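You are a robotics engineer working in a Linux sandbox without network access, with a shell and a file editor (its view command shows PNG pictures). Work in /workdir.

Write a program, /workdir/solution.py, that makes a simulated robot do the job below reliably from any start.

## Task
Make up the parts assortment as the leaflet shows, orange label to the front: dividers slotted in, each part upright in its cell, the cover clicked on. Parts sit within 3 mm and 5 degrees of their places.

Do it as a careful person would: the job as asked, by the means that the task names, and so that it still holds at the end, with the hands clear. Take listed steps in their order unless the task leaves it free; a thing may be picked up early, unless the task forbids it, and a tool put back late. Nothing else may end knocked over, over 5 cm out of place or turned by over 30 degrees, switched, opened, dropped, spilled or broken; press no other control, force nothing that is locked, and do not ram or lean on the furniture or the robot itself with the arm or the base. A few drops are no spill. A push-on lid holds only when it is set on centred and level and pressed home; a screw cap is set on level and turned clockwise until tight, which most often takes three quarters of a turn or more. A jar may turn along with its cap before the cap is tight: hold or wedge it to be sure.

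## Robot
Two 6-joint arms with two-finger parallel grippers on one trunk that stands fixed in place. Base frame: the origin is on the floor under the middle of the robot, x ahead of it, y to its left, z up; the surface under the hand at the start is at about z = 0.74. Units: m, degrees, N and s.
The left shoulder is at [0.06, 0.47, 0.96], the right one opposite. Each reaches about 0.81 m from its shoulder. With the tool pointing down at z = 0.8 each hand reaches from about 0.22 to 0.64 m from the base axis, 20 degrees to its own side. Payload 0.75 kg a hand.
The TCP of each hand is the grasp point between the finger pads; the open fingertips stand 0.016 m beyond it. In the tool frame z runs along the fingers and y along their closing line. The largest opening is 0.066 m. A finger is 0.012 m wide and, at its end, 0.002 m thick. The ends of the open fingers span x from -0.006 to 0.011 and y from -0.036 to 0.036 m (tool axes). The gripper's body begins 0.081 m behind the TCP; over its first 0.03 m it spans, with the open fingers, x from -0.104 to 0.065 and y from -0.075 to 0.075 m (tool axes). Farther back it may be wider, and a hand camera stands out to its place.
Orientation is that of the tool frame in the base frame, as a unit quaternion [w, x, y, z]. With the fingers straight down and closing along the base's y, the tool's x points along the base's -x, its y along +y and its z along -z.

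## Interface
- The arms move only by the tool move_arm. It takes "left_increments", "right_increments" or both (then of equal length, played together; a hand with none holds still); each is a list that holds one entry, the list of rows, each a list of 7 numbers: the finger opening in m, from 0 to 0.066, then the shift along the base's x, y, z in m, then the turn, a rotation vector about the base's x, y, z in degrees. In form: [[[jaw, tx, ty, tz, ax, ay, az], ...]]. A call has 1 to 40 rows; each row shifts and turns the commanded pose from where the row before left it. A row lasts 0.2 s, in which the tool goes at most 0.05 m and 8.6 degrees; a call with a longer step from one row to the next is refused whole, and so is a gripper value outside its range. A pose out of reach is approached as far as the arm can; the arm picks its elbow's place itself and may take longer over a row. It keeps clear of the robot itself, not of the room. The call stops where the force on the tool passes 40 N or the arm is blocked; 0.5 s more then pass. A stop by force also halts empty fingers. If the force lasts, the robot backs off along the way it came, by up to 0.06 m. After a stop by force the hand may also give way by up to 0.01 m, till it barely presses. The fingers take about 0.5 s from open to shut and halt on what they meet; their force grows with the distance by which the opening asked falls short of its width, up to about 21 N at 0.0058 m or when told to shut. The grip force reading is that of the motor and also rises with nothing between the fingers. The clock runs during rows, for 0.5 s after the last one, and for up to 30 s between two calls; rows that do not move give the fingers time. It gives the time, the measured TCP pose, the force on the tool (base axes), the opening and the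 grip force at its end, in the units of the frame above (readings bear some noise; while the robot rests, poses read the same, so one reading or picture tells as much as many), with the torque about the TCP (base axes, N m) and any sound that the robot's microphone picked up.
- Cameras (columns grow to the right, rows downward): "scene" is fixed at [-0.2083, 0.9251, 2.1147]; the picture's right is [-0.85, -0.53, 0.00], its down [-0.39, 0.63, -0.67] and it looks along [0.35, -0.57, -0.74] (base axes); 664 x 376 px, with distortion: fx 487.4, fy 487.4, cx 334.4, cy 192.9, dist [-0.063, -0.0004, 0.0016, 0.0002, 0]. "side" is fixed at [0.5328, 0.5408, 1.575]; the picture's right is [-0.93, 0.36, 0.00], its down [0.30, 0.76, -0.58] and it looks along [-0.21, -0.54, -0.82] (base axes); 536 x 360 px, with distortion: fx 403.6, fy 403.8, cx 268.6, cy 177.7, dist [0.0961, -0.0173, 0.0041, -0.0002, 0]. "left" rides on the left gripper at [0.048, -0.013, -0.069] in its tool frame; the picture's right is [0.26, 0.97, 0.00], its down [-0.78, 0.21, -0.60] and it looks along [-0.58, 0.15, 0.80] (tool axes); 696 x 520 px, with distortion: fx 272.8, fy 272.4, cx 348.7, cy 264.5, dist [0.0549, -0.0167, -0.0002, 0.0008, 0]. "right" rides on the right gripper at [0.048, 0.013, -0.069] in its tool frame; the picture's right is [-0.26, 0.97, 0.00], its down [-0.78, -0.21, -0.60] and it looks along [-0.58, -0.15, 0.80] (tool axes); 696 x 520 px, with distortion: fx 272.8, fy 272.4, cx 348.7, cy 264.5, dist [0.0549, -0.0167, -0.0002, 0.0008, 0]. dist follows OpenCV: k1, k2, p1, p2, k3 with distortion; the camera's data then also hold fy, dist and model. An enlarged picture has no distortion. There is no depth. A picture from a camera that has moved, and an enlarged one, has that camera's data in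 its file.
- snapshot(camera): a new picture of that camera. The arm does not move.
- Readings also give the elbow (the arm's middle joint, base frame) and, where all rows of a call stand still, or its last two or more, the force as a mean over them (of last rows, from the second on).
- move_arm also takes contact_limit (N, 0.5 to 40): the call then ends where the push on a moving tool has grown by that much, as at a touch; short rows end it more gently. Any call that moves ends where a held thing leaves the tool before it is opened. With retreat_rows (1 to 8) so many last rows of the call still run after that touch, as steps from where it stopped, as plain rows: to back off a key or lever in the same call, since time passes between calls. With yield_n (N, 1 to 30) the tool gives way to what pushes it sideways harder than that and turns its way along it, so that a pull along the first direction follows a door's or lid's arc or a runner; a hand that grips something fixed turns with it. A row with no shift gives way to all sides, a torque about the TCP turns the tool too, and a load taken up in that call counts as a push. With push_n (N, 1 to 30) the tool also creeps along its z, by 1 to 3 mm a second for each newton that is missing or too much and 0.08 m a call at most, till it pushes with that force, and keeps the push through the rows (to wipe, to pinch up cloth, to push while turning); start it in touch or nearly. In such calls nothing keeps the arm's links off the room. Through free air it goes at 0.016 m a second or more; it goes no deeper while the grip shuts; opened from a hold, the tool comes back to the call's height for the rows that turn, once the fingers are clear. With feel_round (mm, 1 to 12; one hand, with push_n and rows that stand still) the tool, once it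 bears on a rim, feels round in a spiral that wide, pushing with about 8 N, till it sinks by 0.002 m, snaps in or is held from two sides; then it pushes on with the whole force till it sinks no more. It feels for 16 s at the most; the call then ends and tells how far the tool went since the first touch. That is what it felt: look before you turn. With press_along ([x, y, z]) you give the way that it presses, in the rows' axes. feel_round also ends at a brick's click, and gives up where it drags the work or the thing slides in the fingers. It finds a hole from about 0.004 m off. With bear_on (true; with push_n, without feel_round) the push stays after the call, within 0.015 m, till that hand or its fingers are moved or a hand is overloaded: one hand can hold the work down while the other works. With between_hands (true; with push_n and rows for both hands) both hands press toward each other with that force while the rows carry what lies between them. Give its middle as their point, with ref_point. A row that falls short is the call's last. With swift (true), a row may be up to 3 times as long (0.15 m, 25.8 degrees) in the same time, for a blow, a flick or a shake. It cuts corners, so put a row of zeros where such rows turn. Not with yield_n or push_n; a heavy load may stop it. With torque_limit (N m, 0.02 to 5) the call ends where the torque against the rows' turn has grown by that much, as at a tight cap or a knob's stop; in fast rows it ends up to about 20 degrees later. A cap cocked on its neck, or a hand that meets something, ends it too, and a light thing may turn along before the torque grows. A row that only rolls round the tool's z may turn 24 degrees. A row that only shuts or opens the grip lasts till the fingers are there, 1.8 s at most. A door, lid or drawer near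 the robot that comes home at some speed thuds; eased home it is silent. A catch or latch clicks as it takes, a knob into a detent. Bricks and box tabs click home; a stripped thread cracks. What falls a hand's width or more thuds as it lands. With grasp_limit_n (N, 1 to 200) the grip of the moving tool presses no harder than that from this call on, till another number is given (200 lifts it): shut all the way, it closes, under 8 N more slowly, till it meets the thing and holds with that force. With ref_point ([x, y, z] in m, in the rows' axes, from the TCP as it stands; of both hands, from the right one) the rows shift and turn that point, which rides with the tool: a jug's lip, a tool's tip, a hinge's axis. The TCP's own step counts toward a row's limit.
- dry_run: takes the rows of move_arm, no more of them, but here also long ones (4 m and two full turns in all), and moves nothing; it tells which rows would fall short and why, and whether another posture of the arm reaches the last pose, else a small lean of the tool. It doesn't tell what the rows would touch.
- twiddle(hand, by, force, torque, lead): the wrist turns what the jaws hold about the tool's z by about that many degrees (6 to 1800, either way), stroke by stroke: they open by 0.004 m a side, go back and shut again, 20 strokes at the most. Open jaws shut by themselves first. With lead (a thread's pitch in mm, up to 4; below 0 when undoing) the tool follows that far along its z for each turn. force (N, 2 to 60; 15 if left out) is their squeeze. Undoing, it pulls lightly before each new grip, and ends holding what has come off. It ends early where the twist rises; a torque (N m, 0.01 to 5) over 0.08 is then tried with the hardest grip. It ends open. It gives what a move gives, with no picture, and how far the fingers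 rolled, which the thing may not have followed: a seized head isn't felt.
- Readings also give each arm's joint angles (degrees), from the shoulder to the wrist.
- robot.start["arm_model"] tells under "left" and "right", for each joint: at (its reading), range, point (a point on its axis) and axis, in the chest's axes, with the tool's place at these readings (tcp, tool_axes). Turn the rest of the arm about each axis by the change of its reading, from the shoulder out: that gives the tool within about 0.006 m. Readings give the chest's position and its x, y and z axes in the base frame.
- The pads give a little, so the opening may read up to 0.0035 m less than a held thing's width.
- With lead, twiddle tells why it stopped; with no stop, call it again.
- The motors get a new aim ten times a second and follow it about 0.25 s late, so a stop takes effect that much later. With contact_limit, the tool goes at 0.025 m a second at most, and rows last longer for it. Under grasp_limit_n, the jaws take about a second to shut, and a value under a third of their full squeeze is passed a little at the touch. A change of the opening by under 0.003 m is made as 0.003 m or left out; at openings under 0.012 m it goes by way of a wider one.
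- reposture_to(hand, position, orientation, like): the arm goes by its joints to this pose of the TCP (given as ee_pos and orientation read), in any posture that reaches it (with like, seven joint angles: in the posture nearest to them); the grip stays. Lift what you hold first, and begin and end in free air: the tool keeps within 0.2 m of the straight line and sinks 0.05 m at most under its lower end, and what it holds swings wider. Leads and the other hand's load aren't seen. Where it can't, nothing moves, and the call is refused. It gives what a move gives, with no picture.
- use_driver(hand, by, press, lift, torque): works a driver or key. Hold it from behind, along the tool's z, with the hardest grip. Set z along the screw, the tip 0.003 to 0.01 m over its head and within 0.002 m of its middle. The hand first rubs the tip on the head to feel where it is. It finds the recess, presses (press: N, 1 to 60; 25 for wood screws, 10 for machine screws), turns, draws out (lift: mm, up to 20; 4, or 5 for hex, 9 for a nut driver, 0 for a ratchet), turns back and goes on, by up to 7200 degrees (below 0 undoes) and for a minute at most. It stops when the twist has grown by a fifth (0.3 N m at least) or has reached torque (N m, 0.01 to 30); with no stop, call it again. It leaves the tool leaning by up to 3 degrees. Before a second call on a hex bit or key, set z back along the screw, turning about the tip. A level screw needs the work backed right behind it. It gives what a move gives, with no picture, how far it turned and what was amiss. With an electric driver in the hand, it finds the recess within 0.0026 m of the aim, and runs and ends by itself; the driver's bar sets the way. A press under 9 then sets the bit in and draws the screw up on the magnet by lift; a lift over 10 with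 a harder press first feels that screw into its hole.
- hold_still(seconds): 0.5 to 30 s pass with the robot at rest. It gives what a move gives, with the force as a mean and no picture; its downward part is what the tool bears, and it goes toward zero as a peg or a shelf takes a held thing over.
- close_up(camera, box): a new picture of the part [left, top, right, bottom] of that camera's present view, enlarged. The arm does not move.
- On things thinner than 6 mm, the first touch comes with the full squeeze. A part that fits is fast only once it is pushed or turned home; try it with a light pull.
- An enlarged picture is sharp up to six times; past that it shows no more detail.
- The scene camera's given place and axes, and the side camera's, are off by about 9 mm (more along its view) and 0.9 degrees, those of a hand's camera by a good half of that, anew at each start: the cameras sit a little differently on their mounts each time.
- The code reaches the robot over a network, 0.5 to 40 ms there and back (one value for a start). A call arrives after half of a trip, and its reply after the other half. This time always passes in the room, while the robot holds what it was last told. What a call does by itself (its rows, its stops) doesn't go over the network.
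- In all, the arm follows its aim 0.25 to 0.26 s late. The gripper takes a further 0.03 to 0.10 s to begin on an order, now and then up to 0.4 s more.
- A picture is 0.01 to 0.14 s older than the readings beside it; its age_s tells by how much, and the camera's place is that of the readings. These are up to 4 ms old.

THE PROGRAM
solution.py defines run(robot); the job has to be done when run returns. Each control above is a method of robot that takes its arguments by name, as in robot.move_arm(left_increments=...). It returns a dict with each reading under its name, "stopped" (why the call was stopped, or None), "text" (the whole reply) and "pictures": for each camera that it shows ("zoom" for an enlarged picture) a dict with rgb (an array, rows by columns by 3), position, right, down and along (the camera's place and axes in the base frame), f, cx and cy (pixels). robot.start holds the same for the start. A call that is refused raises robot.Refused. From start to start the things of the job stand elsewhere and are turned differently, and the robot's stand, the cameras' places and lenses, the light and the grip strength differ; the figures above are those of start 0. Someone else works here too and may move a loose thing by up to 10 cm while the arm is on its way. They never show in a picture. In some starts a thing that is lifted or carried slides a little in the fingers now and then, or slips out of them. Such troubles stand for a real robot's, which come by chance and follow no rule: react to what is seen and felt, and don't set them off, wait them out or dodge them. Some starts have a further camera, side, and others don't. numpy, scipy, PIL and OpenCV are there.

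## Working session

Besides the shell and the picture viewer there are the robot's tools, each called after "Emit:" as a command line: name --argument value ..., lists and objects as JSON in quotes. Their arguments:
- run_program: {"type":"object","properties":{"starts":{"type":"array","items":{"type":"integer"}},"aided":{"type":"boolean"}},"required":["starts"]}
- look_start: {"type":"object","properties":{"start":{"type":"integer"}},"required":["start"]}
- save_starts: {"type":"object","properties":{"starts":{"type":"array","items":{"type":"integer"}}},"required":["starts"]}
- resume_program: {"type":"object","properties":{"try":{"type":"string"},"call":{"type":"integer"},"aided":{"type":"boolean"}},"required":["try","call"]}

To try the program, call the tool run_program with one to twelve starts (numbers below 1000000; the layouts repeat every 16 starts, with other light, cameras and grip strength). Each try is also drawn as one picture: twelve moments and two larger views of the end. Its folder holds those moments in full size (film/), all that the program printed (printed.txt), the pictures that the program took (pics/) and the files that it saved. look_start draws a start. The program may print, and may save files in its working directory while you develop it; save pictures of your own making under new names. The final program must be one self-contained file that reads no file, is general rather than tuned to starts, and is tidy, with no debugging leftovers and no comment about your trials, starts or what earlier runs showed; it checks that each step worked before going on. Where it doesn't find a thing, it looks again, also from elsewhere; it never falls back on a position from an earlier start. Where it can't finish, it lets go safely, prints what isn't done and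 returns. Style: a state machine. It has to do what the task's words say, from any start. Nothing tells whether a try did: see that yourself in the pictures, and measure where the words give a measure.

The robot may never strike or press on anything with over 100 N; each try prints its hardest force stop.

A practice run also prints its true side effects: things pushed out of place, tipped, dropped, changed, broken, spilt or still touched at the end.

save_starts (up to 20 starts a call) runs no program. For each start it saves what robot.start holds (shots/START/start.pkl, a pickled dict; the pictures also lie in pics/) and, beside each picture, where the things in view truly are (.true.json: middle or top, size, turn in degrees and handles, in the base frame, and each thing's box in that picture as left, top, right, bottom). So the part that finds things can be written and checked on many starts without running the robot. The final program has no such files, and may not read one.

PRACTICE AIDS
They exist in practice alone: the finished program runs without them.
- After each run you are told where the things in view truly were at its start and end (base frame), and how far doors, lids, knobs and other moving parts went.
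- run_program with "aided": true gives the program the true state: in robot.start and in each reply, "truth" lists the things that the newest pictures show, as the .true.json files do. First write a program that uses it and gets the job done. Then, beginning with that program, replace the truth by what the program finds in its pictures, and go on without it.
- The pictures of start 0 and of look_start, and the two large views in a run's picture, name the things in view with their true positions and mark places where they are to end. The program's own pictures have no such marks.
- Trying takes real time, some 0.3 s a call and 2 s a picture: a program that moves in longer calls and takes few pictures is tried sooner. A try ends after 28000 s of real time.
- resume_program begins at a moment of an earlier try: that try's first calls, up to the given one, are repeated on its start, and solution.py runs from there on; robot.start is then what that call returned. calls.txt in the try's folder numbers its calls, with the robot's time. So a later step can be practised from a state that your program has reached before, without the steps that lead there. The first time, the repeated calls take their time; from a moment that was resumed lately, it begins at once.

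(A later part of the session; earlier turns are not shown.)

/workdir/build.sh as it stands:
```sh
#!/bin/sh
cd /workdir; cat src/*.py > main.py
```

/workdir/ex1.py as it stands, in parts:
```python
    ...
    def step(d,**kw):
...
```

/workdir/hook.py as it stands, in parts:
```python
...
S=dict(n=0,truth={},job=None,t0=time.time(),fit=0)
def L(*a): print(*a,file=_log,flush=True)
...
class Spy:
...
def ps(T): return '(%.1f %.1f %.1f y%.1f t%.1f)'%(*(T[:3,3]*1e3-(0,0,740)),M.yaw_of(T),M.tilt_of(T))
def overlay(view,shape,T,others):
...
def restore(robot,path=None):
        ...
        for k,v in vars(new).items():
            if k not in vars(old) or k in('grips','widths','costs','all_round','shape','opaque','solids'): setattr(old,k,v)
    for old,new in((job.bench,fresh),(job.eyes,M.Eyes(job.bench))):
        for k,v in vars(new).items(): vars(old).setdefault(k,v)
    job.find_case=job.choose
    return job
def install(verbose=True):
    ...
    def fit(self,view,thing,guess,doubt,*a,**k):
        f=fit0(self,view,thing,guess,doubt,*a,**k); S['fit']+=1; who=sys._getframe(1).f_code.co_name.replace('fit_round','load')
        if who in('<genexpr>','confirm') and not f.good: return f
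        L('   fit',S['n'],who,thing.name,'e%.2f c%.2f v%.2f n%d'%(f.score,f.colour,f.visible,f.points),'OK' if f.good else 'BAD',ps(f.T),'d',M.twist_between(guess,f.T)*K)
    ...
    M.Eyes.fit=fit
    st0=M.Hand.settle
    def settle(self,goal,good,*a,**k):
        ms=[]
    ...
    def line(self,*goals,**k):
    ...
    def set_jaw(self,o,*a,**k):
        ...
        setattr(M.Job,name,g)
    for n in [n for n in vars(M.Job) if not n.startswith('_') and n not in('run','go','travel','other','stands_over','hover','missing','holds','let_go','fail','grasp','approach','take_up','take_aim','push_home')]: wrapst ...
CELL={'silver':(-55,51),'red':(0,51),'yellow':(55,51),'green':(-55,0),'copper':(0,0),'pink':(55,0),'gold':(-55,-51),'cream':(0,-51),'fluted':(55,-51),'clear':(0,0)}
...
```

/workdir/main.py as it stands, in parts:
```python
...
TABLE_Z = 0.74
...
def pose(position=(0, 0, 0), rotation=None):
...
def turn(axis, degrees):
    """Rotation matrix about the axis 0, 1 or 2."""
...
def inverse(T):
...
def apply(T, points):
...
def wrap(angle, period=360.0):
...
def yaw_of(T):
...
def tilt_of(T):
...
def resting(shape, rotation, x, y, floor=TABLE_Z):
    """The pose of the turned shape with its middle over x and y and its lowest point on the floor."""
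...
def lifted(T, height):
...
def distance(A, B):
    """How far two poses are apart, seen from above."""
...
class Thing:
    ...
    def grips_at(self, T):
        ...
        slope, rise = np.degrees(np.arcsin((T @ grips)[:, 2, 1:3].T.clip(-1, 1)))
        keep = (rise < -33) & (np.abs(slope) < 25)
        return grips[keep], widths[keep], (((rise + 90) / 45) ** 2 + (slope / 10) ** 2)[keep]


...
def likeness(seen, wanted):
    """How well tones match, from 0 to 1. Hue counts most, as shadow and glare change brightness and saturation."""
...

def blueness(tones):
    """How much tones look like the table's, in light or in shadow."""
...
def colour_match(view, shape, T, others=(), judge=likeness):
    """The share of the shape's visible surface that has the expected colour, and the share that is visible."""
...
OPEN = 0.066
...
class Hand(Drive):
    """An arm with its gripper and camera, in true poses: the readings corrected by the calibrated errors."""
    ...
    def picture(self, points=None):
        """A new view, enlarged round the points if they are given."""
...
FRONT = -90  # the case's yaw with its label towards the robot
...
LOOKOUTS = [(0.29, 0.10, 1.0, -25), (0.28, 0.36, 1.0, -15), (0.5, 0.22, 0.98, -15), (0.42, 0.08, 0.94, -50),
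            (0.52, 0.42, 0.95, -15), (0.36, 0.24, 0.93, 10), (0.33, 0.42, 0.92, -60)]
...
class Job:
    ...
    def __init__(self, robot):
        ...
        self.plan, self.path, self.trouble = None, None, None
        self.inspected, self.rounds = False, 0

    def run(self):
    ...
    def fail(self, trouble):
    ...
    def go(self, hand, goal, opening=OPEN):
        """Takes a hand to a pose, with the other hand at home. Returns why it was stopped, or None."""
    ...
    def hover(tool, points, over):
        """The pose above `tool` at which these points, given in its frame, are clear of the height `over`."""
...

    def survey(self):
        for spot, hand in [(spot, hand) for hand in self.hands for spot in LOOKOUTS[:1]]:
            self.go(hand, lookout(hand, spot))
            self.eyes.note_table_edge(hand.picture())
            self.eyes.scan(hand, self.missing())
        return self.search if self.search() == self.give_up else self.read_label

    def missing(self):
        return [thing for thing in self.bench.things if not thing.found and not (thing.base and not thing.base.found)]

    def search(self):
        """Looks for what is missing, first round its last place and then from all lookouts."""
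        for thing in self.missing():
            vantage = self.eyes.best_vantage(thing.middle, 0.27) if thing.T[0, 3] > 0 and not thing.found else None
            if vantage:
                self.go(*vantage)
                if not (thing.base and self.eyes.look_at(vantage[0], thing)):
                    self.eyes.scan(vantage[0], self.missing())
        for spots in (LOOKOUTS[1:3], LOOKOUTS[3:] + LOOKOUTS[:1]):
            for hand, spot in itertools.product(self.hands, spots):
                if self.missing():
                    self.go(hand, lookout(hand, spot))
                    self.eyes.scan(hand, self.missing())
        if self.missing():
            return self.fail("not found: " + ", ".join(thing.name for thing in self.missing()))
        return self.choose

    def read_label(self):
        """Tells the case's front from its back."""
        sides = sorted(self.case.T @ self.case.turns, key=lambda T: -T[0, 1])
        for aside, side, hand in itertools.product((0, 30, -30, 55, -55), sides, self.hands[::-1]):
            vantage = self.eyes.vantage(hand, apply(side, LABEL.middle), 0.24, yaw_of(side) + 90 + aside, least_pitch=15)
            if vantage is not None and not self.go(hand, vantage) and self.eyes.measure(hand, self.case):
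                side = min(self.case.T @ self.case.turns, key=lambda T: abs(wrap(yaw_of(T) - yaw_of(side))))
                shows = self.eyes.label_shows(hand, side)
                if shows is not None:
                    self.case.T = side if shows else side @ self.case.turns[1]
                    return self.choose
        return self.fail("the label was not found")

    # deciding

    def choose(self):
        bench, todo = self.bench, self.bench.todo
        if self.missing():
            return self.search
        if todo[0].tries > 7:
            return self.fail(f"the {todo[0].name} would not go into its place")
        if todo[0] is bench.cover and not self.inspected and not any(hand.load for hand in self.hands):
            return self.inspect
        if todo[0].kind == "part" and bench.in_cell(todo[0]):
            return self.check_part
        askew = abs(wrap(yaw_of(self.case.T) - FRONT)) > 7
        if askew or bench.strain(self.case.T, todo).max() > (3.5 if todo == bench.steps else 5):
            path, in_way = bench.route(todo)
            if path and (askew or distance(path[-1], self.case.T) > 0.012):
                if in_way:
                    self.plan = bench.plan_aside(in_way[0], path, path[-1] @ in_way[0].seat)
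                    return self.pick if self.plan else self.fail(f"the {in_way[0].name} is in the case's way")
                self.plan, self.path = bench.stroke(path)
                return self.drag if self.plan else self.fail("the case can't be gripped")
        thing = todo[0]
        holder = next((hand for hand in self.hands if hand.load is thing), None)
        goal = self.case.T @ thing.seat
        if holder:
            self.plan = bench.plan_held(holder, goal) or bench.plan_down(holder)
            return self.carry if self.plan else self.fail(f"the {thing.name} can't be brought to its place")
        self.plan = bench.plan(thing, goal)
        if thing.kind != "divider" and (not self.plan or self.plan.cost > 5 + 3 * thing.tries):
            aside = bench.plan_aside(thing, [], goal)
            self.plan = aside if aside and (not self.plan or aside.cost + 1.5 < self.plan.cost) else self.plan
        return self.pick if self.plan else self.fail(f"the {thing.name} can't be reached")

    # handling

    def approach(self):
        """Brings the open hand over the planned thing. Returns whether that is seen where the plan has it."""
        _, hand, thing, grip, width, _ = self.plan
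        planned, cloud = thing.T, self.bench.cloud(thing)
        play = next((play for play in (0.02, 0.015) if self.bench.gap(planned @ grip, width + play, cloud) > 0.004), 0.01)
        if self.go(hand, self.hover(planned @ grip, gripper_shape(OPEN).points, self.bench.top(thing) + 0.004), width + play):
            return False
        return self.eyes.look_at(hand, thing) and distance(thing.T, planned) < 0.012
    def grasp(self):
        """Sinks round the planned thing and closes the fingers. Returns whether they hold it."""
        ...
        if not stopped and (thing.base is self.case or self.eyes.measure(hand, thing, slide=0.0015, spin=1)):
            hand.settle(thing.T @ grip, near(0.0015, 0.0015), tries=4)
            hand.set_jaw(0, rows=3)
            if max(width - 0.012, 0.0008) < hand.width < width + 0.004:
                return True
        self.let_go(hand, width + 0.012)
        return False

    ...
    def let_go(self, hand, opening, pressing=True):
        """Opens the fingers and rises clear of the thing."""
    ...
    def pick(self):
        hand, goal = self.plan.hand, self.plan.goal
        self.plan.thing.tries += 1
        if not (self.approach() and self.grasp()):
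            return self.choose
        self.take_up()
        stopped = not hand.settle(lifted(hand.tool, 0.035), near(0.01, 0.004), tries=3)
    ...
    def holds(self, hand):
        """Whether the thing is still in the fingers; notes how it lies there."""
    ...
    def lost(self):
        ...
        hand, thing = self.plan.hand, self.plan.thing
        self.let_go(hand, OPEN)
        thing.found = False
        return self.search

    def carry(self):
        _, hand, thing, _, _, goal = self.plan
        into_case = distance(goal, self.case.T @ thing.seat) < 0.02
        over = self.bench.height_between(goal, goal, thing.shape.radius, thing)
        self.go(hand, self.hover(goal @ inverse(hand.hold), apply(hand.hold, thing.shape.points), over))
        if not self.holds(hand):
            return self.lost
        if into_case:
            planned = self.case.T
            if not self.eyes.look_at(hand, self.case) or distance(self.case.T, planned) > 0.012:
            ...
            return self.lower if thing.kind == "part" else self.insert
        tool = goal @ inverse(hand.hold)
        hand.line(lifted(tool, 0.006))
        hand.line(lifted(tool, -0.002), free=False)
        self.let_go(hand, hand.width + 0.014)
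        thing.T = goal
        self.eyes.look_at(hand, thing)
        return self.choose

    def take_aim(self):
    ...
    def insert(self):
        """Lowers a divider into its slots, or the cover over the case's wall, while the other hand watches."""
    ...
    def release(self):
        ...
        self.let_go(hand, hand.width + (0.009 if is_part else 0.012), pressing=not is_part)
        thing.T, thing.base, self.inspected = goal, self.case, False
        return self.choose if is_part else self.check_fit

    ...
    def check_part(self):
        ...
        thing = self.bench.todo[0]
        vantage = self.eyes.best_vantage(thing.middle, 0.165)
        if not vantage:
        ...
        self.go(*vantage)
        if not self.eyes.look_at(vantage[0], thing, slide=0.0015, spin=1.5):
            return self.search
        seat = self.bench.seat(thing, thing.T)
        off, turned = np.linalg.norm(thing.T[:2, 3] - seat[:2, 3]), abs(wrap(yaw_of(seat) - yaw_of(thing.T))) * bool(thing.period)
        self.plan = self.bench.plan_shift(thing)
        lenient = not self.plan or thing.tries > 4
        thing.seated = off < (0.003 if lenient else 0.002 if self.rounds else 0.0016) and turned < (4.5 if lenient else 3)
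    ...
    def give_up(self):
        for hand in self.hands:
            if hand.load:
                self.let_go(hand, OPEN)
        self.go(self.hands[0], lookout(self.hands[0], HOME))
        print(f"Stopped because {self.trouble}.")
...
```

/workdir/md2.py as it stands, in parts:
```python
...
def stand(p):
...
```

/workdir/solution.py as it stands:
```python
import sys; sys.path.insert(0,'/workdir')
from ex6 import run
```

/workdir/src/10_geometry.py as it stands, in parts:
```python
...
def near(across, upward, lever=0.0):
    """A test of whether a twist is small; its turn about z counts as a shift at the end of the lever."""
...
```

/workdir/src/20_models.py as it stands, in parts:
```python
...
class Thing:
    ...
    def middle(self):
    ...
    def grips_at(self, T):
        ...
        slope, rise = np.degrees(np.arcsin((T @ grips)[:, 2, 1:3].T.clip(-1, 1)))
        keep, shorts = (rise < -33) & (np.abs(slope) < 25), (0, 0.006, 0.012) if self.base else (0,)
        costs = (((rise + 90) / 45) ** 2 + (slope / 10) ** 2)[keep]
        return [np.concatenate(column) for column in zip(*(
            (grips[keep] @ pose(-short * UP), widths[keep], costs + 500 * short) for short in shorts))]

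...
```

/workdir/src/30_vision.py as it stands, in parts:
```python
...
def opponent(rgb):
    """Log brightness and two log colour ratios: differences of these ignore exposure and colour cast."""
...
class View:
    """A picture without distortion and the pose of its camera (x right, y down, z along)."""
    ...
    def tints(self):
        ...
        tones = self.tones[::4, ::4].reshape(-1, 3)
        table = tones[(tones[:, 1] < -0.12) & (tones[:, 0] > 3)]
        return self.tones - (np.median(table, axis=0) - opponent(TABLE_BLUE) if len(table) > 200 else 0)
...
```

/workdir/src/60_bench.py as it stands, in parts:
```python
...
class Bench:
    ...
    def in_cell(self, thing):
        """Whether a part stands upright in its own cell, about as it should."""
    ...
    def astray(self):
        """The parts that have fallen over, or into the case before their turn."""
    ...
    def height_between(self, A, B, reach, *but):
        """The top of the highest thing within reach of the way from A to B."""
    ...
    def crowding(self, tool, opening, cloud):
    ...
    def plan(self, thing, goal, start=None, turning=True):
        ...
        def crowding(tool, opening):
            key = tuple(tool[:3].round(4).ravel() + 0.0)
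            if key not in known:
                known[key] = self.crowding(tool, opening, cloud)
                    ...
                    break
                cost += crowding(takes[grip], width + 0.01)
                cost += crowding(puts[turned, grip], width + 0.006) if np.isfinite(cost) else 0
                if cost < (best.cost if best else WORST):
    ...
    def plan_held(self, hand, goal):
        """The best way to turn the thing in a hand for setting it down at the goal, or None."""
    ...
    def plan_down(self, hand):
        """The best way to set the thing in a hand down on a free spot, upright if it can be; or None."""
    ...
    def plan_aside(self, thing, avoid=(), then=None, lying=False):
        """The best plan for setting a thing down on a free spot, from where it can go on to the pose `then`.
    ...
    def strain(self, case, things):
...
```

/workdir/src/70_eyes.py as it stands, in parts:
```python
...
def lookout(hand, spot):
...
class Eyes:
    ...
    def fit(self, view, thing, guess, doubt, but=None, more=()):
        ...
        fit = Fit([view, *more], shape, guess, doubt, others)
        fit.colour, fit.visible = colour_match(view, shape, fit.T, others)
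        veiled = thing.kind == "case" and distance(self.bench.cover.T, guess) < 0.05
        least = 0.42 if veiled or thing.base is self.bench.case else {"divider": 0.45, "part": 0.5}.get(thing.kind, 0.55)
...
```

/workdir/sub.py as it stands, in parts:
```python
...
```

```bash
cd /workdir && cat > /tmp/e3.py <<'EOF'
from sub import *
sub('20','''        keep, shorts = (rise < -33) & (np.abs(slope) < 25), (0, 0.006, 0.012) if self.base else (0,)
''','''        keep = (rise < -33) & (np.abs(slope) < 25)
''')
sub('20','for short in shorts))]','for short in (0, 0.006, 0.012)))]')
between('80','    def survey(self):','    def read_label(self):','''    def survey(self):
        for hand in self.hands:
            self.go(hand, lookout(hand, LOOKOUTS[0]))
            view = hand.picture()
            self.eyes.note_table_edge(view)
            self.eyes.scan(hand, view, self.missing())
        return self.search

    def missing(self):
        return [thing for thing in self.bench.things if not thing.found and not (thing.base and not thing.base.found)]

    def search(self):
        """Looks for what is missing: round its last place, from all lookouts, and at last for parts that have fallen over."""
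        for thing in self.missing():
            self.look_near(thing)
        for spots in (LOOKOUTS[1:3], LOOKOUTS[3:] + LOOKOUTS[:1]):
            for hand, spot in itertools.product(self.hands, spots):
                if self.missing():
                    self.go(hand, lookout(hand, spot))
                    self.look_round(hand)
        upright = [thing for thing in self.missing() if thing.kind == "part" and not thing.upset]
        for thing in upright:
            thing.upset = True
        if self.missing():
            return self.search if upright else self.fail("not found: " + ", ".join(thing.name for thing in self.missing()))
        return self.choose

    def look_near(self, thing):
        """Looks for a thing round its last place, if it has had one."""
        target = np.r_[thing.middle[:2], min(thing.middle[2], TABLE_Z + 0.06)]
        vantage = self.eyes.best_vantage(target, 0.27) if thing.T[0, 3] > 0 and not thing.found else None
        if vantage is None:
            return
        hand = vantage[0]
        self.go(*vantage)
        if thing.base and not self.eyes.look_at(hand, thing):
            thing.upset |= thing.kind == "part" and thing.base.found
        if thing.upset and thing.kind == "cover":
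            self.eyes.find_dropped_cover(hand)
        if self.missing():
            self.look_round(hand)

    def look_round(self, hand):
        """Looks for all that is missing from where the hand is, and from close by where a fallen part may be."""
        view, fallen = hand.picture(), [thing for thing in self.missing() if thing.kind == "part" and thing.upset]
        self.eyes.scan(hand, view, [thing for thing in self.missing() if thing not in fallen])
        for thing, point in [(thing, point) for thing in fallen for point in self.eyes.strays(view, thing)]:
            dismissed = sum(other is thing and np.linalg.norm(point - seen) < 0.02 for other, seen in self.dismissed)
            vantage = None if thing.found or dismissed > 1 else self.eyes.best_vantage(point, 0.19 + 0.04 * dismissed)
            if vantage and not self.go(*vantage):
                self.eyes.identify(vantage[0], thing, point)
                self.dismissed += [(thing, point)] * (not thing.found)

''')
sub('80','''        self.inspected, self.rounds = False, 0
''','''        self.oriented, self.inspected, self.rounds = False, False, 0
        self.dismissed = []  # the parts that were looked for in vain, and where
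''')
sub('80','''                    self.case.T = side if shows else side @ self.case.turns[1]
''','''                    self.case.T, self.oriented = side if shows else side @ self.case.turns[1], True
''')
between('80','    def choose(self):','    # handling','''    def choose(self):
        """Picks what to do next: first whatever has gone wrong, then the case's place, then the leaflet's next step."""
        bench, todo = self.bench, self.bench.todo
        if self.missing():
            return self.search
        if not self.oriented:
            return self.read_label
        for thing in todo:
            if thing.tries > 9:
                return self.fail(f"the {thing.name} could not be brought to its place")
        for hand in self.hands:
            if hand.load and (hand.load is not todo[0] or hand.load.upset and hand.load.kind == "part"):
                self.plan = bench.plan_down(hand)
                return self.carry if self.plan else self.fail(f"the {hand.load.name} can't be set down")
        for thing in bench.astray():
            self.plan = bench.plan_aside(thing) or bench.plan_aside(thing, lying=True)
            return self.pick if self.plan else self.doubt(thing)
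        if todo[0] is bench.cover and not self.inspected and not any(hand.load for hand in self.hands):
            return self.inspect
        if todo[0].kind == "part" and bench.in_cell(todo[0]):
            return self.check_part
        return self.plan_case() or self.plan_step()

    def plan_case(self):
        """The state that brings the case nearer to where it is best filled, or None if it stands well."""
        bench, todo = self.bench, self.bench.todo
        askew = abs(wrap(yaw_of(self.case.T) - FRONT)) > 7
        if not askew and bench.strain(self.case.T, todo).max() < (3.5 if todo == bench.steps else 5):
            return None
        path, in_way = bench.route(todo)
        if not path or not askew and distance(path[-1], self.case.T) < 0.012:
            return None
        if in_way:
            self.plan = bench.plan_aside(in_way[0], path, path[-1] @ in_way[0].seat)
            return self.pick if self.plan else self.doubt(in_way[0])
        self.plan, self.path = bench.stroke(path)
        return self.drag if self.plan else self.fail("the case can't be gripped")

    def plan_step(self):
        """The state that takes the next thing to its place, by way of a handier spot if need be."""
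        bench, thing = self.bench, self.bench.todo[0]
        holder = next((hand for hand in self.hands if hand.load is thing), None)
        goal = self.case.T @ thing.seat
        if holder:
            self.plan = bench.plan_held(holder, goal) or bench.plan_down(holder)
            return self.carry if self.plan else self.fail(f"the {thing.name} can't be brought to its place")
        self.plan = bench.plan(thing, goal)
        if thing.kind != "divider" and (not self.plan or self.plan.cost > 5 + 3 * thing.tries):
            aside = bench.plan_aside(thing, then=goal)
            self.plan = aside if aside and (not self.plan or aside.cost + 1.5 < self.plan.cost) else self.plan
        return self.pick if self.plan else self.doubt(thing)

    def doubt(self, thing):
        """Has a thing that seems out of reach looked for anew."""
        thing.tries, thing.found = thing.tries + 3, False
        return self.search

''')
sub('80','''        self.let_go(hand, OPEN)
        thing.found = False
        return self.search
''','''        self.let_go(hand, OPEN)
        thing.found, thing.upset, thing.placing, self.dismissed = False, True, None, []
        return self.search
''')
sub('80','''        tool = goal @ inverse(hand.hold)
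        hand.line(lifted(tool, 0.006))
        hand.line(lifted(tool, -0.002), free=False)
        self.let_go(hand, hand.width + 0.014)
        thing.T = goal
        self.eyes.look_at(hand, thing)
        return self.choose
''','''        self.set_down(hand, goal)
        if thing.upset:
            thing.found = False
        else:
            self.eyes.look_at(hand, thing)
        return self.choose

    def set_down(self, hand, goal):
        """Lowers the thing in a hand to a pose on the table and leaves it there."""
        thing, tool = hand.load, goal @ inverse(hand.hold)
        hand.line(lifted(tool, 0.006))
        hand.line(lifted(tool, -0.002), free=False)
        self.let_go(hand, hand.width + 0.014)
        thing.T, thing.upset = goal, thing.upset or tilt_of(goal) > 3
''')
sub('80','''        _, hand, thing, _, _, goal = self.plan
        into_case = distance(goal, self.case.T @ thing.seat) < 0.02
        over = self.bench.height_between(goal, goal, thing.shape.radius, thing)
        self.go(hand, self.hover(goal @ inverse(hand.hold), apply(hand.hold, thing.shape.points), over))
        if not self.holds(hand):
            return self.lost
        if into_case:
''','''        _, hand, thing, _, _, goal = self.plan
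        self.bring(hand, goal)
        if not self.holds(hand):
            return self.lost
        if distance(goal, self.case.T @ thing.seat) < 0.02:
''')
sub('80','''    def set_down(self, hand, goal):''','''    def bring(self, hand, goal):
        """Carries the thing in a hand to just above a pose."""
        thing = hand.load
        over = self.bench.height_between(goal, goal, thing.shape.radius, thing)
        self.go(hand, self.hover(goal @ inverse(hand.hold), apply(hand.hold, thing.shape.points), over))

    def set_down(self, hand, goal):''')
sub('80','''        thing.T, thing.base, self.inspected = goal, self.case, False
''','''        thing.T, thing.base, thing.upset, self.inspected = goal, self.case, False, False
''')
sub('80','lenient = not self.plan or thing.tries > 4','lenient = not self.plan or thing.shifts > 3')
sub('80','''        thing.tries += 1
        if not (self.approach() and self.grasp()):
            return self.choose
        self.plan = self.plan._replace(goal=thing.T @ correction)''','''        thing.tries, thing.shifts = thing.tries + 1, thing.shifts + 1
        if not (self.approach() and self.grasp()):
            return self.choose
        self.plan = self.plan._replace(goal=thing.T @ correction)''')
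sub('80','''        for hand in self.hands:
            if hand.load:
                self.let_go(hand, OPEN)
''','''        """Sets down what the hands hold, and tells what is left undone."""
        for hand in [hand for hand in self.hands if hand.load]:
            plan = self.bench.plan_down(hand)
            if plan:
                self.bring(hand, plan.goal)
                self.set_down(hand, plan.goal)
            else:
                hand.line(lifted(hand.tool, TABLE_Z - hand.tool[2, 3]), step=0.005, free=False, contact_limit=8)
                self.let_go(hand, OPEN)
''')
sub('hook.py',"'take_aim','push_home')","'take_aim','push_home','look_near','look_round','plan_case','plan_step','doubt','bring','set_down')")
sub('hook.py',"    job.find_case=job.choose\n","    vars(job).setdefault('oriented',True); vars(job).setdefault('dismissed',[]); job.find_case=job.choose\n")
sub('hook.py',"if who in('<genexpr>','confirm') and not f.good: return f","if who in('<genexpr>','confirm') and not f.good or who=='lying_fit': return f")
sub('hook.py',"    st0=M.Hand.settle\n","""    lf0=M.Eyes.lying_fit
    def lying_fit(self,view,thing,point):
        t=time.time(); f=lf0(self,view,thing,point); L('   LYING',S['n'],thing.name,point*1e3,'e%.2f c%.2f v%.2f'%(f.score,f.colour,f.visible),ps(f.T),'%.0fs'%(time.time()-t))
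        cv2.imwrite('dbg/%03d_lying.jpg'%S['n'],overlay(view,f.shape,f.T,f.others)); return f
    M.Eyes.lying_fit=lying_fit
    st0=M.Hand.settle
""")
EOF
python3 /tmp/e3.py && sh build.sh && python3 -c "import main" && cat sol_resume.py sol_hook.py; cat RESUME; ls runs/036*/state | tail -30; for s in 3 4 7 9 10 13; do echo $s $(ls runs/036_start$s/state | tail -1) $(grep -c DROP runs/036_start$s/log.txt); done
```

```text
import sys; sys.path.insert(0,'/workdir')
import hook
def run(robot): hook.run(robot,lambda r: hook.restore(r).run())
import sys; sys.path.insert(0,'/workdir')
from hook import run
028_start1 643
028_start5 543
028_start6 522
111.z
185.z
230.z
259.z
465.z

runs/036_start9/state:
060.z
079.z
087.z
098.z
108.z
119.z
131.z
138.z
149.z
165.z
177.z
205.z
238.z
269.z
299.z
312.z
320.z
339.z
342.z
367.z
388.z
403.z
543.z
3 388.z 8
4 523.z 9
7 465.z 9
9 543.z 7
10 647.z 9
13 449.z 7
```

```bash
cd /workdir && cat > t46.py <<'EOF'
import os,sys,time,numpy as np
os.chdir('/tmp'); sys.path.insert(0,'/workdir'); import hook; os.chdir('/workdir')
M=hook.M
from multiprocessing import Pool
def one(a):
    name,x,y=a
    job=hook.restore(None,'/workdir/runs/035_start46/state/065.z'); b=job.bench
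    for h in b.hands: h.load=None
    th=[t for t in b.steps if t.name.startswith(name)][0]
    for t in b.steps:
        if t.kind=='part' and t is not th: t.found=False
    out=[]; t0=time.time()
    for hd in range(0,360,45):
        th.T=M.resting(th.shape,M.turn(2,hd)@M.turn(1,90),x,y); th.found=th.upset=True; th.base=None
        p=b.plan_aside(th); k='U'
        if not p: p=b.plan_aside(th,lying=True); k='L'
        out.append('%s%.0f'%(k,p.cost) if p else '--')
    return '%s %.2f %.2f: '%a+' '.join(out)+' %.0fs'%(time.time()-t0)
if __name__=='__main__':
    job=hook.restore(None,'/workdir/runs/035_start46/state/065.z'); print(hook.ps(job.case.T),hook.ps(job.bench.cover.T),hook.ps(job.bench.stand.T))
    with Pool(2) as p: print('\n'.join(p.map(one,[(n,x,y) for n in('copper','yellow') for x,y in((.3,.3),(.45,.3),(.6,.3),(.55,.1),(.62,0),(.3,.45))],1)))
EOF
OMP_NUM_THREADS=1 timeout 550 python3 t46.py
```

```text
(475.2 79.1 -1.0 y179.1 t0.4) (573.5 -221.2 1.2 y90.9 t0.2) (375.0 -199.5 0.6 y-95.8 t0.2)
copper 0.30 0.30: U1 U2 U2 L2 L2 L2 U1 U1 7s
copper 0.45 0.30: U2 U2 U2 U4 U4 U2 U2 U2 2s
copper 0.60 0.30: L2 L2 U2 U3 U4 U2 U12 L2 8s
copper 0.55 0.10: -- L8 U2 U17 U2 U12 L4 L4 14s
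copper 0.62 0.00: -- -- -- U11 U18 U13 -- -- 4s
copper 0.30 0.45: U1 U1 U2 L2 L2 L2 U2 U1 7s
yellow 0.30 0.30: U1 U2 U2 L2 L2 L2 U1 U1 3s
yellow 0.45 0.30: U2 U2 U2 U5 U4 U2 U1 U2 0s
yellow 0.60 0.30: L2 L3 U2 U2 U5 U2 L3 L2 3s
yellow 0.55 0.10: -- -- U2 U12 U2 -- L4 L3 2s
yellow 0.62 0.00: -- -- -- U7 -- U11 -- -- 1s
yellow 0.30 0.45: U1 U1 U2 L3 L3 L3 U1 U1 2s
```

```bash
cd /workdir && python3 - <<'EOF'
from sub import *
sub('hook.py',"            if k not in vars(old) or k in","            if k=='upset' and k not in vars(old): old.upset=not old.found\n            elif k not in vars(old) or k in")
EOF
printf '035_start46 65\n036_start3 388\n036_start9 543\n036_start4 523\n036_start7 465\n' > RESUME; cp sol_resume.py solution.py; for r in 035_start46:65 036_start3:388 036_start9:543 036_start4:523 036_start7:465; do awk -v n=${r#*:} '$1==n{print $1,$2,$3}' runs/${r%:*}/calls.txt; done
```

```text
65 98.3 s
388 634.0 s
543 833.4 s
523 815.1 s
465 721.9 s
```

Emit:
resume_program --try "035_start46" --call 65

```text
start 46: the program ran to its end; ended at 938 s after 577 calls; force stops 0; side effects: none; picture: runs/037_start46/film.png
truly, at the start (base frame, m): grey assortment case middle [0.471, 0.081, 0.752], turned 180.0 degrees; long white divider middle [0.324, -0.195, 0.754], turned -95.0 degrees; long white divider middle [0.356, -0.198, 0.754], turned -95.0 degrees; short orange divider middle [0.389, -0.201, 0.754], turned -95.0 degrees; short orange divider middle [0.422, -0.204, 0.754], turned -95.0 degrees; silver capacitor middle [0.64, 0.194, 0.763], turned -82.0 degrees; red wire spool middle [0.298, 0.261, 0.758], turned 14.0 degrees; yellow transformer middle [0.524, -0.069, 0.759], turned 20.0 degrees; green pilot lamp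 middle [0.62, -0.072, 0.761], turned 111.0 degrees; copper choke middle [0.392, -0.078, 0.758], turned 140.0 degrees; pink capacitor middle [0.52, 0.413, 0.761], turned -106.0 degrees; gold heat sink middle [0.404, 0.3, 0.757], turned -28.0 degrees; cream rheostat middle [0.674, 0.317, 0.763], turned 168.0 degrees; fluted black knob middle [0.536, 0.225, 0.757], turned 25.0 degrees; clear cover middle [0.575, -0.218, 0.775], turned -88.0 degrees; divider stand middle [0.373, -0.199, 0.745], turned -95.0 degrees
truly, at the end (base frame, m): grey assortment case middle [0.347, 0.002, 0.752], turned -90.0 degrees; long white divider middle [0.373, 0.002, 0.754], turned -90.0 degrees; long white divider middle [0.322, 0.002, 0.754], turned -90.0 degrees; short orange divider middle [0.347, -0.025, 0.754], turned 180.0 degrees; short orange divider middle [0.348, 0.03, 0.754], turned 180.0 degrees; silver capacitor middle [0.398, 0.057, 0.767], turned -90.0 degrees; red wire spool middle [0.399, 0.002, 0.762], turned 72.0 degrees; yellow transformer middle [0.398, -0.054, 0.763], turned 90.0 degrees; green pilot lamp middle [0.348, 0.058, 0.765], turned 96.0 degrees; copper choke middle [0.348, 0.003, 0.762], turned -117.0 degrees; pink capacitor middle [0.347, -0.052, 0.765], turned -89.0 degrees; gold heat sink middle [0.295, 0.058, 0.761], turned -90.0 degrees; cream rheostat middle [0.295, 0.002, 0.767], turned -168.0 degrees; fluted black knob middle [0.296, -0.053, 0.761], turned 57.0 degrees; clear cover middle [0.347, 0.002, 0.788], turned -90.0 degrees; divider stand middle [0.37, -0.2, 0.745], turned -96.0 degrees
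The assortment is made up.
```

```bash
cd /workdir && head -c 3500 runs/037_start46/log.txt | cut -c1-170
```

```text
PICK 65 t44 copper choke left pitch 21 cost 1.4 (395.8 -77.8 -0.1 y-1.6 t0.5) -> (432.0 400.0 0.0 y105.0 t0.0)
   fit 68 measure copper choke e0.91 c0.72 v1.00 n393 OK (397.2 -79.6 0.4 y-1.6 t0.3) d [ 1.39 -1.8   0.38  0.08 -0.25  0.01]
   fit 70 measure copper choke e0.87 c0.68 v1.00 n472 OK (396.9 -79.5 0.4 y-1.6 t0.3) d [-0.24  0.08  0.42  0.27 -0.19  0.03]
   settle 72 True [1.2 -1.7 5.2|-0.1] [-0.5 -2.7 3.7|0.2] [-0.2 0.8 1.3|0.0]
   jaw 73 0.0 -> 32.6 moved [-0.05  0.48 -0.27]
   settle 76 True [0.0 0.0 35.0|0.0] [2.7 -3.6 10.9|-0.1] [1.0 -2.3 6.1|0.0] [-0.1 0.9 1.4|-0.0]
   fit 77 load copper choke e0.81 c0.58 v1.00 n459 OK (396.5 -79.9 34.1 y-1.7 t0.4) d [-0.43  0.68  0.13  0.31  0.04 -0.17]
   fit 77 load copper choke e0.81 c0.58 v1.00 n457 OK (396.5 -79.8 34.1 y-1.9 t0.5) d [-0.43  0.72  0.16  0.35  0.   -0.42]
 carry 77 t57
   !! 78 stopped in row 4 (left hand): the held thing left the tool; the commanded pose is now the measured one []  [-6.8  9.6  0.5]
   line 78 stopped in row 4 (left hand): the held thing left the tool; the commanded pose is now the measured one miss [  2.12 438.2  -43.72  -0.67  -1.44  95.57] F [-6.8
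 lost 78 t58
   relax 79 moved [ 3.61 -3.65  9.43]
   jaw 80 66.0 -> 65.6 moved [ 0.05 -1.9   3.5 ]
 search 81 t60
   LYING 85 copper choke [404. -68. 768.] e0.88 c0.83 v1.00 (406.9 -74.9 -0.6 y1.7 t0.3) 2s
PICK 85 t67 copper choke left pitch 21 cost 1.5 (406.9 -74.9 -0.6 y1.7 t0.3) -> (432.0 400.0 0.0 y105.0 t0.0)
   fit 87 measure copper choke e0.91 c0.79 v1.00 n393 OK (406.8 -74.4 0.2 y1.7 t0.2) d [-0.09  0.49  0.25  0.09 -0.16  0.02]
   fit 89 measure copper choke e0.90 c0.71 v1.00 n443 OK (406.5 -74.4 0.3 y1.7 t0.3) d [-0.33  0.01  0.27  0.3  -0.06  0.02]
   settle 93 False [-1.2 0.3 -3.8|0.1] [1.0 -3.0 0.1|0.0] [0.9 -2.0 2.3|0.1] [0.9 -1.9 1.2|0.1] [-1.1 1.2 0.1|0.1]
   jaw 94 0.0 -> 33.0 moved [ 0.  -0.1 -0. ]
   settle 96 True [0.0 0.0 35.0|0.0] [-0.6 -0.4 5.3|-0.1] [0.3 0.3 0.8|-0.1]
   fit 97 load copper choke e0.82 c0.57 v1.00 n450 OK (406.4 -74.4 34.6 y2.0 t0.3) d [ 0.15  0.13  0.11 -0.06 -0.05  0.14]
   fit 97 load copper choke e0.82 c0.57 v1.00 n448 OK (406.4 -74.4 34.6 y2.0 t0.3) d [ 0.15  0.14  0.12 -0.06 -0.06  0.2 ]
 carry 97 t78
   fit 99 load copper choke e0.81 c0.59 v1.00 n450 OK (436.5 394.7 27.3 y105.4 t2.0) d [-0.27 -1.44 -0.32 -0.23 -0.06  0.43]
   fit 99 load copper choke e0.81 c0.59 v1.00 n446 OK (436.5 394.7 27.4 y105.8 t2.0) d [-0.29 -1.5  -0.3  -0.28 -0.08  0.86]
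   line 101 None miss [ 1.2  -1.38 -3.83 -1.08  0.11 -0.38] F [0.2, -1.2, 0.2] w 0.033
   relax 102 moved [-2.36  2.58  1.9 ]
   jaw 103 47.0 -> 47.0 moved [ 0.32 -0.01  0.61]
   fit 105 measure copper choke e0.91 c0.80 v1.00 n433 OK (427.5 406.0 -1.0 y105.0 t0.4) d [-4.51  5.97 -0.96 -0.08  0.37  0.02]
DRAG 105 t89 case right pitch 14 cost -7.1 (475.2 79.1 -1.0 y179.1 t0.4) -> (347.0 0.0 0.0 y-90.0 t0.0)
   fit 108 measure case e0.86 c0.72 v0.48 n297 OK (475.2 79.0 -0.2 y179.3 t0.6) d [-0.   -0.06 -0.17  0.36 -0.44  0.21]
   fit 110 measure case e0.84 c0.67 v0.35 n317 OK (475.6 78.7 -0.5 y179.3 t0.6) d [ 0.43 -0.31 -0.52  0.18 -0.56  0.  ]
   settle 110 True [0.4 0.8 1.0|0.1]
   jaw 111 0.0 -> 7.0 moved [-0.29 -0.42 -0.09]
   relax 112 moved [ 0.1  0.1 -0. ]
   jaw 113 14.5 -> 14.1 moved [-0.11  0.23 -0.1 ]
DRAG 114 t101 case right pitch 15 cost -7.1 (475.6 78.7 -0.5 y179.3 t0.6) -> (347.0 0.0 0.0 y-90.0 t0.0)
   fit 116 measure case e0.86 c0.78 v0.50 n298 OK (475.1 79.5 0.0 y179.2 t0.4) d [-0.48  0.78
```

Emit:
resume_program --try "036_start3" --call 388 --aided true

```text
start 3: the program ran to its end; ended at 1365 s after 248 calls; force stops 1, the hardest at 40 N; side effects: none; picture: runs/038_start3/film.png
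truly, at the start (base frame, m): grey assortment case middle [0.421, -0.034, 0.752], turned -95.0 degrees; long white divider middle [0.29, -0.276, 0.754], turned -76.0 degrees; long white divider middle [0.322, -0.268, 0.754], turned -76.0 degrees; short orange divider middle [0.354, -0.26, 0.754], turned -76.0 degrees; short orange divider middle [0.386, -0.252, 0.754], turned -76.0 degrees; silver capacitor middle [0.381, 0.392, 0.763], turned 3.0 degrees; red wire spool middle [0.578, -0.032, 0.758], turned -172.0 degrees; yellow transformer middle [0.488, 0.132, 0.759], turned 91.0 degrees; green pilot lamp middle [0.328, 0.25, 0.761], turned 145.0 degrees; copper choke middle [0.513, 0.205, 0.758], turned 143.0 degrees; pink capacitor middle [0.596, 0.298, 0.761], turned 21.0 degrees; gold heat sink middle [0.243, 0.169, 0.757], turned -65.0 degrees; cream rheostat middle [0.349, 0.131, 0.763], turned -31.0 degrees; fluted black knob middle [0.588, 0.101, 0.757], turned -110.0 degrees; clear cover middle [0.531, -0.252, 0.775], turned -96.0 degrees; divider stand middle [0.338, -0.264, 0.745], turned -76.0 degrees
truly, at the end (base frame, m): grey assortment case middle [0.35, -0.011, 0.752], turned -95.0 degrees; long white divider middle [0.376, -0.013, 0.754], turned -95.0 degrees; long white divider middle [0.325, -0.008, 0.754], turned -95.0 degrees; short orange divider middle [0.348, -0.038, 0.754], turned 175.0 degrees; short orange divider middle [0.353, 0.017, 0.754], turned 175.0 degrees; silver capacitor middle [0.473, 0.464, 0.763], turned -55.0 degrees; red wire spool middle [0.473, 0.152, 0.758], turned -139.0 degrees; yellow transformer middle [0.514, 0.364, 0.759], turned -179.0 degrees; green pilot lamp middle [0.298, -0.013, 0.761], turned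 112.0 degrees; copper choke middle [0.413, 0.334, 0.758], turned 151.0 degrees; pink capacitor middle [0.352, -0.002, 0.76], turned -95.0 degrees; gold heat sink middle [0.26, 0.145, 0.757], turned -18.0 degrees; cream rheostat middle [0.358, 0.244, 0.763], turned -20.0 degrees; fluted black knob middle [0.497, 0.233, 0.758], turned -154.0 degrees; clear cover middle [0.531, -0.252, 0.775], turned -96.0 degrees; divider stand middle [0.34, -0.264, 0.745], turned -76.0 degrees
Stopped because the pink capacitor could not be brought to its place.
Not done: yellow transformer, red spool, silver capacitor, pink capacitor, copper choke, green lamp, gold heat sink, cream rheostat, black knob, cover
```

```bash
cd /workdir && grep -E "LYING|PICK|!!|search|lost|BAD|jaw .*0.0 ->|END" runs/038_start3/log.txt | cut -c1-150; grep "^DROP" runs/036_start3/log.txt | sed -E "s/.*DROP ([a-z]+).*'centre': (\[[^]]*\]).*'tilt': ([0-9]+).*/\1 \2 \3/"
```

```text
 search 388 t359
 search 502 t571
   LYING 506 yellow transformer [380. -56. 768.] e0.77 c0.59 v1.00 (391.1 -64.6 13.3 y78.2 t31.9) 70s
   LYING 509 silver capacitor [504. 456. 768.] e0.56 c0.80 v1.00 (483.5 456.0 21.4 y21.8 t91.3) 45s
   LYING 512 pink capacitor [336.   0. 768.] e0.86 c0.46 v1.00 (321.5 5.7 19.8 y101.9 t89.5) 13s
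   LYING 514 green lamp [292.   0. 768.] e0.58 c0.68 v0.99 (268.0 11.2 14.6 y3.2 t91.4) 20s
   LYING 517 black knob [488. 228. 768.] e0.85 c0.65 v1.00 (489.2 242.7 21.7 y-67.0 t97.2) 3s
PICK 517 t782 yellow transformer left pitch 25 cost 1.3 (391.1 -64.6 13.3 y78.2 t31.9) -> (512.0 360.0 0.0 y150.0 t0.0)
   jaw 523 0.0 -> 35.5 moved [0.2 0.1 0. ]
 search 534 t805
   LYING 538 yellow transformer [512. 356. 768.] e0.89 c0.67 v1.00 (515.4 358.7 0.4 y0.3 t0.2) 7s
PICK 538 t815 silver capacitor left pitch 35 cost 2.9 (483.5 456.0 21.4 y21.8 t91.3) -> (472.0 460.0 0.0 y-90.0 t0.0)
   jaw 545 0.0 -> 33.3 moved [ 0.3   0.09 -0.31]
 search 555 t837
   LYING 559 silver capacitor [476. 460. 768.] e0.93 c0.78 v1.00 (476.2 459.8 -0.3 y125.3 t0.1) 6s
PICK 559 t850 pink capacitor left pitch 35 cost 12.5 (321.5 7.3 19.3 y101.9 t89.3) -> (352.0 160.0 0.0 y-30.0 t0.0)
   fit 562 measure pink capacitor e0.65 c0.01 v1.00 n253 BAD (322.8 6.6 18.2 y101.5 t90.4) d [-0.66 -1.32 -0.06 -0.09  1.14 -0.71]
 search 562 t858
PICK 565 t876 pink capacitor left pitch 13 cost 5.8 (322.1 4.8 18.9 y101.7 t89.5) -> (373.8 409.5 16.6 y120.0 t90.0)
   !! 572 stopped in row 4 (left hand): the force on the tool passed its limit at 40 N (the readings are from after the stop); the commanded pose is n
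   jaw 573 0.0 -> 24.5 moved [0.39 0.89 1.11]
   !! 574 stopped in row 5 (left hand): the held thing left the tool; the commanded pose is now the measured one []  [ 0.2  0.8 -0.2]
 lost 574 t895
 search 577 t897
   LYING 581 pink capacitor [344. -12. 768.] e0.76 c0.67 v1.00 (327.2 -4.2 19.4 y84.2 t89.2) 16s
PICK 581 t926 pink capacitor left pitch 30 cost 5.2 (327.2 -4.2 19.4 y84.2 t89.2) -> (392.0 399.0 16.6 y180.0 t90.0)
   fit 584 measure pink capacitor e0.28 c0.20 v1.00 n215 BAD (319.8 -20.7 22.9 y82.2 t93.4) d [-9.85 -0.92  4.32  1.08  3.96  2.87]
 search 584 t939
   fit 587 measure pink capacitor e0.41 c0.36 v0.99 n191 BAD (316.7 -22.1 22.9 y84.0 t89.1) d [-14.53  -0.87   3.24  -0.54  -0.33   5.45]
   LYING 590 pink capacitor [344. -12. 768.] e0.88 c0.60 v0.99 (327.1 -4.3 20.3 y12.5 t89.1) 16s
PICK 590 t986 pink capacitor left pitch 16 cost 10.6 (327.1 -4.3 20.3 y12.5 t89.1) -> (402.5 401.8 16.6 y120.0 t90.0)
   fit 593 measure pink capacitor e0.62 c0.07 v1.00 n278 BAD (323.8 -3.5 17.6 y12.9 t91.7) d [-2.12 -0.41 -1.58  0.88  2.72 -0.2 ]
 search 593 t1002
PICK 596 t1029 pink capacitor left pitch 16 cost 10.8 (327.3 -4.7 18.4 y12.2 t89.4) -> (402.5 401.8 16.6 y120.0 t90.0)
   fit 599 measure pink capacitor e0.65 c0.08 v1.00 n278 BAD (323.7 -3.6 17.6 y13.1 t91.6) d [-2.35  0.05  0.21  1.05  2.29  0.05]
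 search 599 t1042
PICK 602 t1069 pink capacitor left pitch 16 cost 10.8 (327.4 -4.7 18.6 y12.3 t89.4) -> (402.5 401.8 16.6 y120.0 t90.0)
   fit 605 measure pink capacitor e0.63 c0.07 v1.00 n283 BAD (323.5 -3.5 17.5 y12.8 t92.1) d [-2.68  0.24  0.23  0.95  2.81 -0.14]
 search 605 t1082
PICK 608 t1111 pink capacitor left pitch 16 cost 11.2 (327.8 -5.0 18.6 y12.8 t89.3) -> (402.5 401.8 16.6 y120.0 t90.0)
   fit 611 measure pink capacitor e0.62 c0.07 v1.00 n281 BAD (323.6 -3.4 17.8 y13.3 t91.9) d [-3.16  0.75  0.01  0.79  2.71 -0.03]
 search 611 t1126
PICK 614 t1155 pink capacitor left pitch 16 cost 10.9 (327.3 -4.6 18.6 y12.9 t89.4) -> (402.5 401.8 16.6 y120.0 t90.0)
   fit 617 measure pink capacitor e0.64 c0.07 v1.00 n280 BAD (323.9 -3.4 17.7 y12.7 t91.9) d [-2.37 -0.    0.16  0.25  2.72 -0.12]
 search 617 t1168
PICK 620 t1196 pink capacitor left pitch 16 cost 10.9 (327.6 -4.7 18.6 y13.1 t89.4) -> (402.5 401.8 16.6 y120.0 t90.0)
   fit 623 measure pink capacitor e0.62 c0.07 v1.00 n281 BAD (324.1 -3.6 17.8 y13.4 t91.9) d [-2.3   0.1   0.26  0.68  2.58 -0.05]
 search 623 t1211
PICK 626 t1239 pink capacitor left pitch 16 cost 10.9 (327.4 -4.7 18.5 y13.0 t89.4) -> (402.5 401.8 16.6 y120.0 t90.0)
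   fit 629 measure pink capacitor e0.62 c0.07 v1.00 n278 BAD (323.7 -3.5 17.7 y13.3 t91.7) d [-2.35  0.21  0.19  0.55  2.49 -0.02]
 search 629 t1252
END 633 calls 1078 fits 1259s real 474s cpu the pink capacitor could not be brought to its place
VERDICT FAIL 16 case [0.35, -0.011, 0.752] -95.0 long:0.6 long:0.9 short:0.6 short:0.9 BAD silver:430.0/40/-4/t0 BAD red:182.3/0/-4/t0 BAD yellow:450.
copper [0.413, 0.334, 0.758] 0
green [0.291, -0.001, 0.761] 87
silver [0.506, 0.466, 0.758] 90
pink [0.346, 0.013, 0.76] 90
black [0.497, 0.233, 0.758] 97
cream [0.358, 0.244, 0.763] 0
yellow [0.397, -0.05, 0.771] 32
red [0.473, 0.152, 0.758] 0
```

```bash
cd /workdir && python3 - <<'EOF'
import pickle,numpy as np,main as M
d=pickle.load(open('runs/038_start3/dbg/599_pink.pkl','rb')); v=M.View(d)
t=v.tones[::4,::4].reshape(-1,3); tab=t[(t[:,1]<-0.12)&(t[:,0]>3)]
print(len(tab),len(t),np.median(tab,0),M.opponent(M.TABLE_BLUE))
EOF
python3 mont.py my/m.png 4 0.5 runs/038_start3/dbg/599_pink.jpg runs/038_start3/dbg/590_lying.jpg runs/038_start3/dbg/512_lying.jpg $(ls runs/038_start3/dbg/56[5-9]_pink.jpg | tail -1)
```

```text
150 22620 [ 3.3010225  -0.23161614  1.1871285 ] [ 3.7612877  -0.32167268 -0.00662255]
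```

View /workdir/my/m.png

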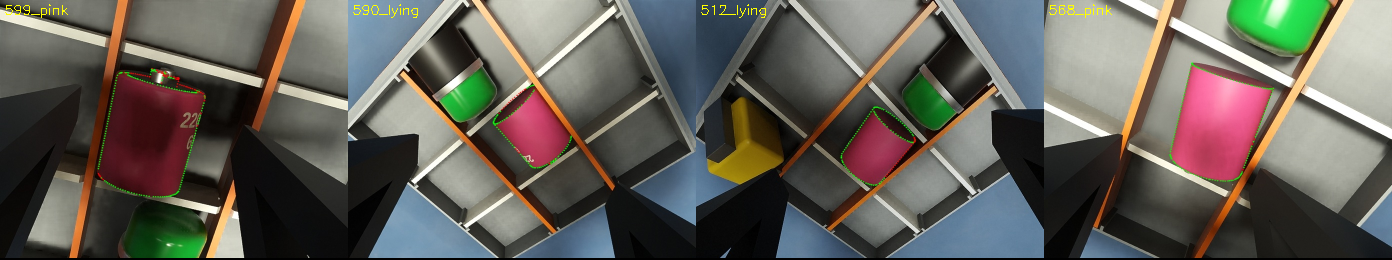

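```bash
cd /workdir && cat > /tmp/e4.py <<'EOF'
from sub import *
sub('30','table = tones[(tones[:, 1] < -0.12) & (tones[:, 0] > 3)]','table = tones[(tones[:, 1] < -0.12) & (tones[:, 0] > 3) & (np.abs(tones[:, 2]) < 0.3)]')
sub('35','def blueness(tones):','''def shaded_likeness(seen, wanted):
    """How well tones match, if they may lie in deep shadow."""
    return np.maximum(likeness(seen, wanted), likeness(seen + (0.6, 0, 0), wanted))


def blueness(tones):''')
sub('70','''        fit.colour, fit.visible = colour_match(view, shape, fit.T, others)
''','''        judge = shaded_likeness if thing.base is self.bench.case else likeness
        fit.colour, fit.visible = colour_match(view, shape, fit.T, others, judge)
''')
sub('60','''                cost += crowding(takes[grip], width + 0.01)
''','''                cost += max(crowding(takes[grip], width + play) for play in (0.01, 0.005, 0)[:1 + 2 * thing.upset])
''')
sub('60','''            key = tuple(tool[:3].round(4).ravel() + 0.0)
''','''            key = (opening, *(tool[:3].round(4).ravel() + 0.0))
''')
sub('80','''            hand.settle(thing.T @ grip, near(0.0015, 0.0015), tries=4)
            hand.set_jaw(0, rows=3)
            if max(width - 0.012, 0.0008) < hand.width < width + 0.004:
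                return True
''','''            hand.settle(thing.T @ grip, near(0.0015, 0.0015), tries=4)
            if distance(hand.tool, thing.T @ grip) < 0.006:
                hand.set_jaw(0, rows=3)
                if max(width - 0.012, 0.0008) < hand.width < width + 0.004:
                    return True
''')
sub('80','''        if not self.eyes.look_at(vantage[0], thing, slide=0.0015, spin=1.5):
            return self.search
''','''        if not self.eyes.look_at(vantage[0], thing, slide=0.0015, spin=1.5):
            thing.tries += 1
            return self.search
''')
sub('80','vantage = self.eyes.best_vantage(thing.middle, 0.165)','vantage = self.eyes.best_vantage(thing.middle, 0.165 + 0.01 * max(thing.tries - thing.shifts - 1, 0))')
sub('hook.py',"if k=='upset' and k not in vars(old): old.upset=not old.found","if k=='upset' and (k not in vars(old) or not old.found): old.upset=not old.found")
EOF
python3 /tmp/e4.py && sh build.sh && grep -n "def distance" -A3 src/10_geometry.py
```

```text
118:def distance(A, B):
119-    """How far two poses are apart, seen from above."""
120-    return np.linalg.norm(A[:2, 3] - B[:2, 3])
121-
```

Emit:
resume_program --try "036_start9" --call 543 --aided true

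```text
start 9: the program ran to its end; ended at 1664 s after 201 calls; force stops 0; side effects: none; picture: runs/039_start9/film.png
truly, at the start (base frame, m): grey assortment case middle [0.536, -0.085, 0.752], turned 104.0 degrees; long white divider middle [0.323, -0.349, 0.754], turned -63.0 degrees; long white divider middle [0.353, -0.334, 0.754], turned -63.0 degrees; short orange divider middle [0.382, -0.319, 0.754], turned -63.0 degrees; short orange divider middle [0.412, -0.304, 0.754], turned -63.0 degrees; silver capacitor middle [0.398, 0.136, 0.763], turned -128.0 degrees; red wire spool middle [0.331, 0.163, 0.758], turned -117.0 degrees; yellow transformer middle [0.541, 0.393, 0.759], turned 138.0 degrees; green pilot lamp middle [0.59, 0.236, 0.761], turned -65.0 degrees; copper choke middle [0.594, 0.168, 0.758], turned 55.0 degrees; pink capacitor middle [0.54, 0.07, 0.761], turned 9.0 degrees; gold heat sink middle [0.305, 0.093, 0.757], turned 100.0 degrees; cream rheostat middle [0.468, 0.347, 0.763], turned -23.0 degrees; fluted black knob middle [0.423, 0.226, 0.757], turned 36.0 degrees; clear cover middle [0.562, -0.33, 0.775], turned -89.0 degrees; divider stand middle [0.368, -0.326, 0.745], turned -63.0 degrees
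truly, at the end (base frame, m): grey assortment case middle [0.34, 0.003, 0.752], turned -89.0 degrees; long white divider middle [0.366, 0.003, 0.754], turned -89.0 degrees; long white divider middle [0.315, 0.003, 0.754], turned -89.0 degrees; short orange divider middle [0.341, -0.025, 0.754], turned 1.0 degrees; short orange divider middle [0.34, 0.031, 0.754], turned 1.0 degrees; silver capacitor middle [0.363, 0.203, 0.763], turned 132.0 degrees; red wire spool middle [0.39, 0.004, 0.762], turned -117.0 degrees; yellow transformer middle [0.393, -0.05, 0.763], turned 91.0 degrees; green pilot lamp middle [0.54, 0.33, 0.761], turned -121.0 degrees; copper choke middle [0.401, 0.436, 0.758], turned 115.0 degrees; pink capacitor middle [0.462, 0.249, 0.761], turned 136.0 degrees; gold heat sink middle [0.46, 0.365, 0.757], turned 90.0 degrees; cream rheostat middle [0.286, -0.055, 0.762], turned 12.0 degrees; fluted black knob middle [0.398, 0.24, 0.757], turned 44.0 degrees; clear cover middle [0.562, -0.33, 0.775], turned -89.0 degrees; divider stand middle [0.365, -0.327, 0.745], turned -63.0 degrees
Stopped because the cream rheostat could not be brought to its place.
Not done: silver capacitor, pink capacitor, copper choke, green lamp, gold heat sink, cream rheostat, black knob, cover
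```

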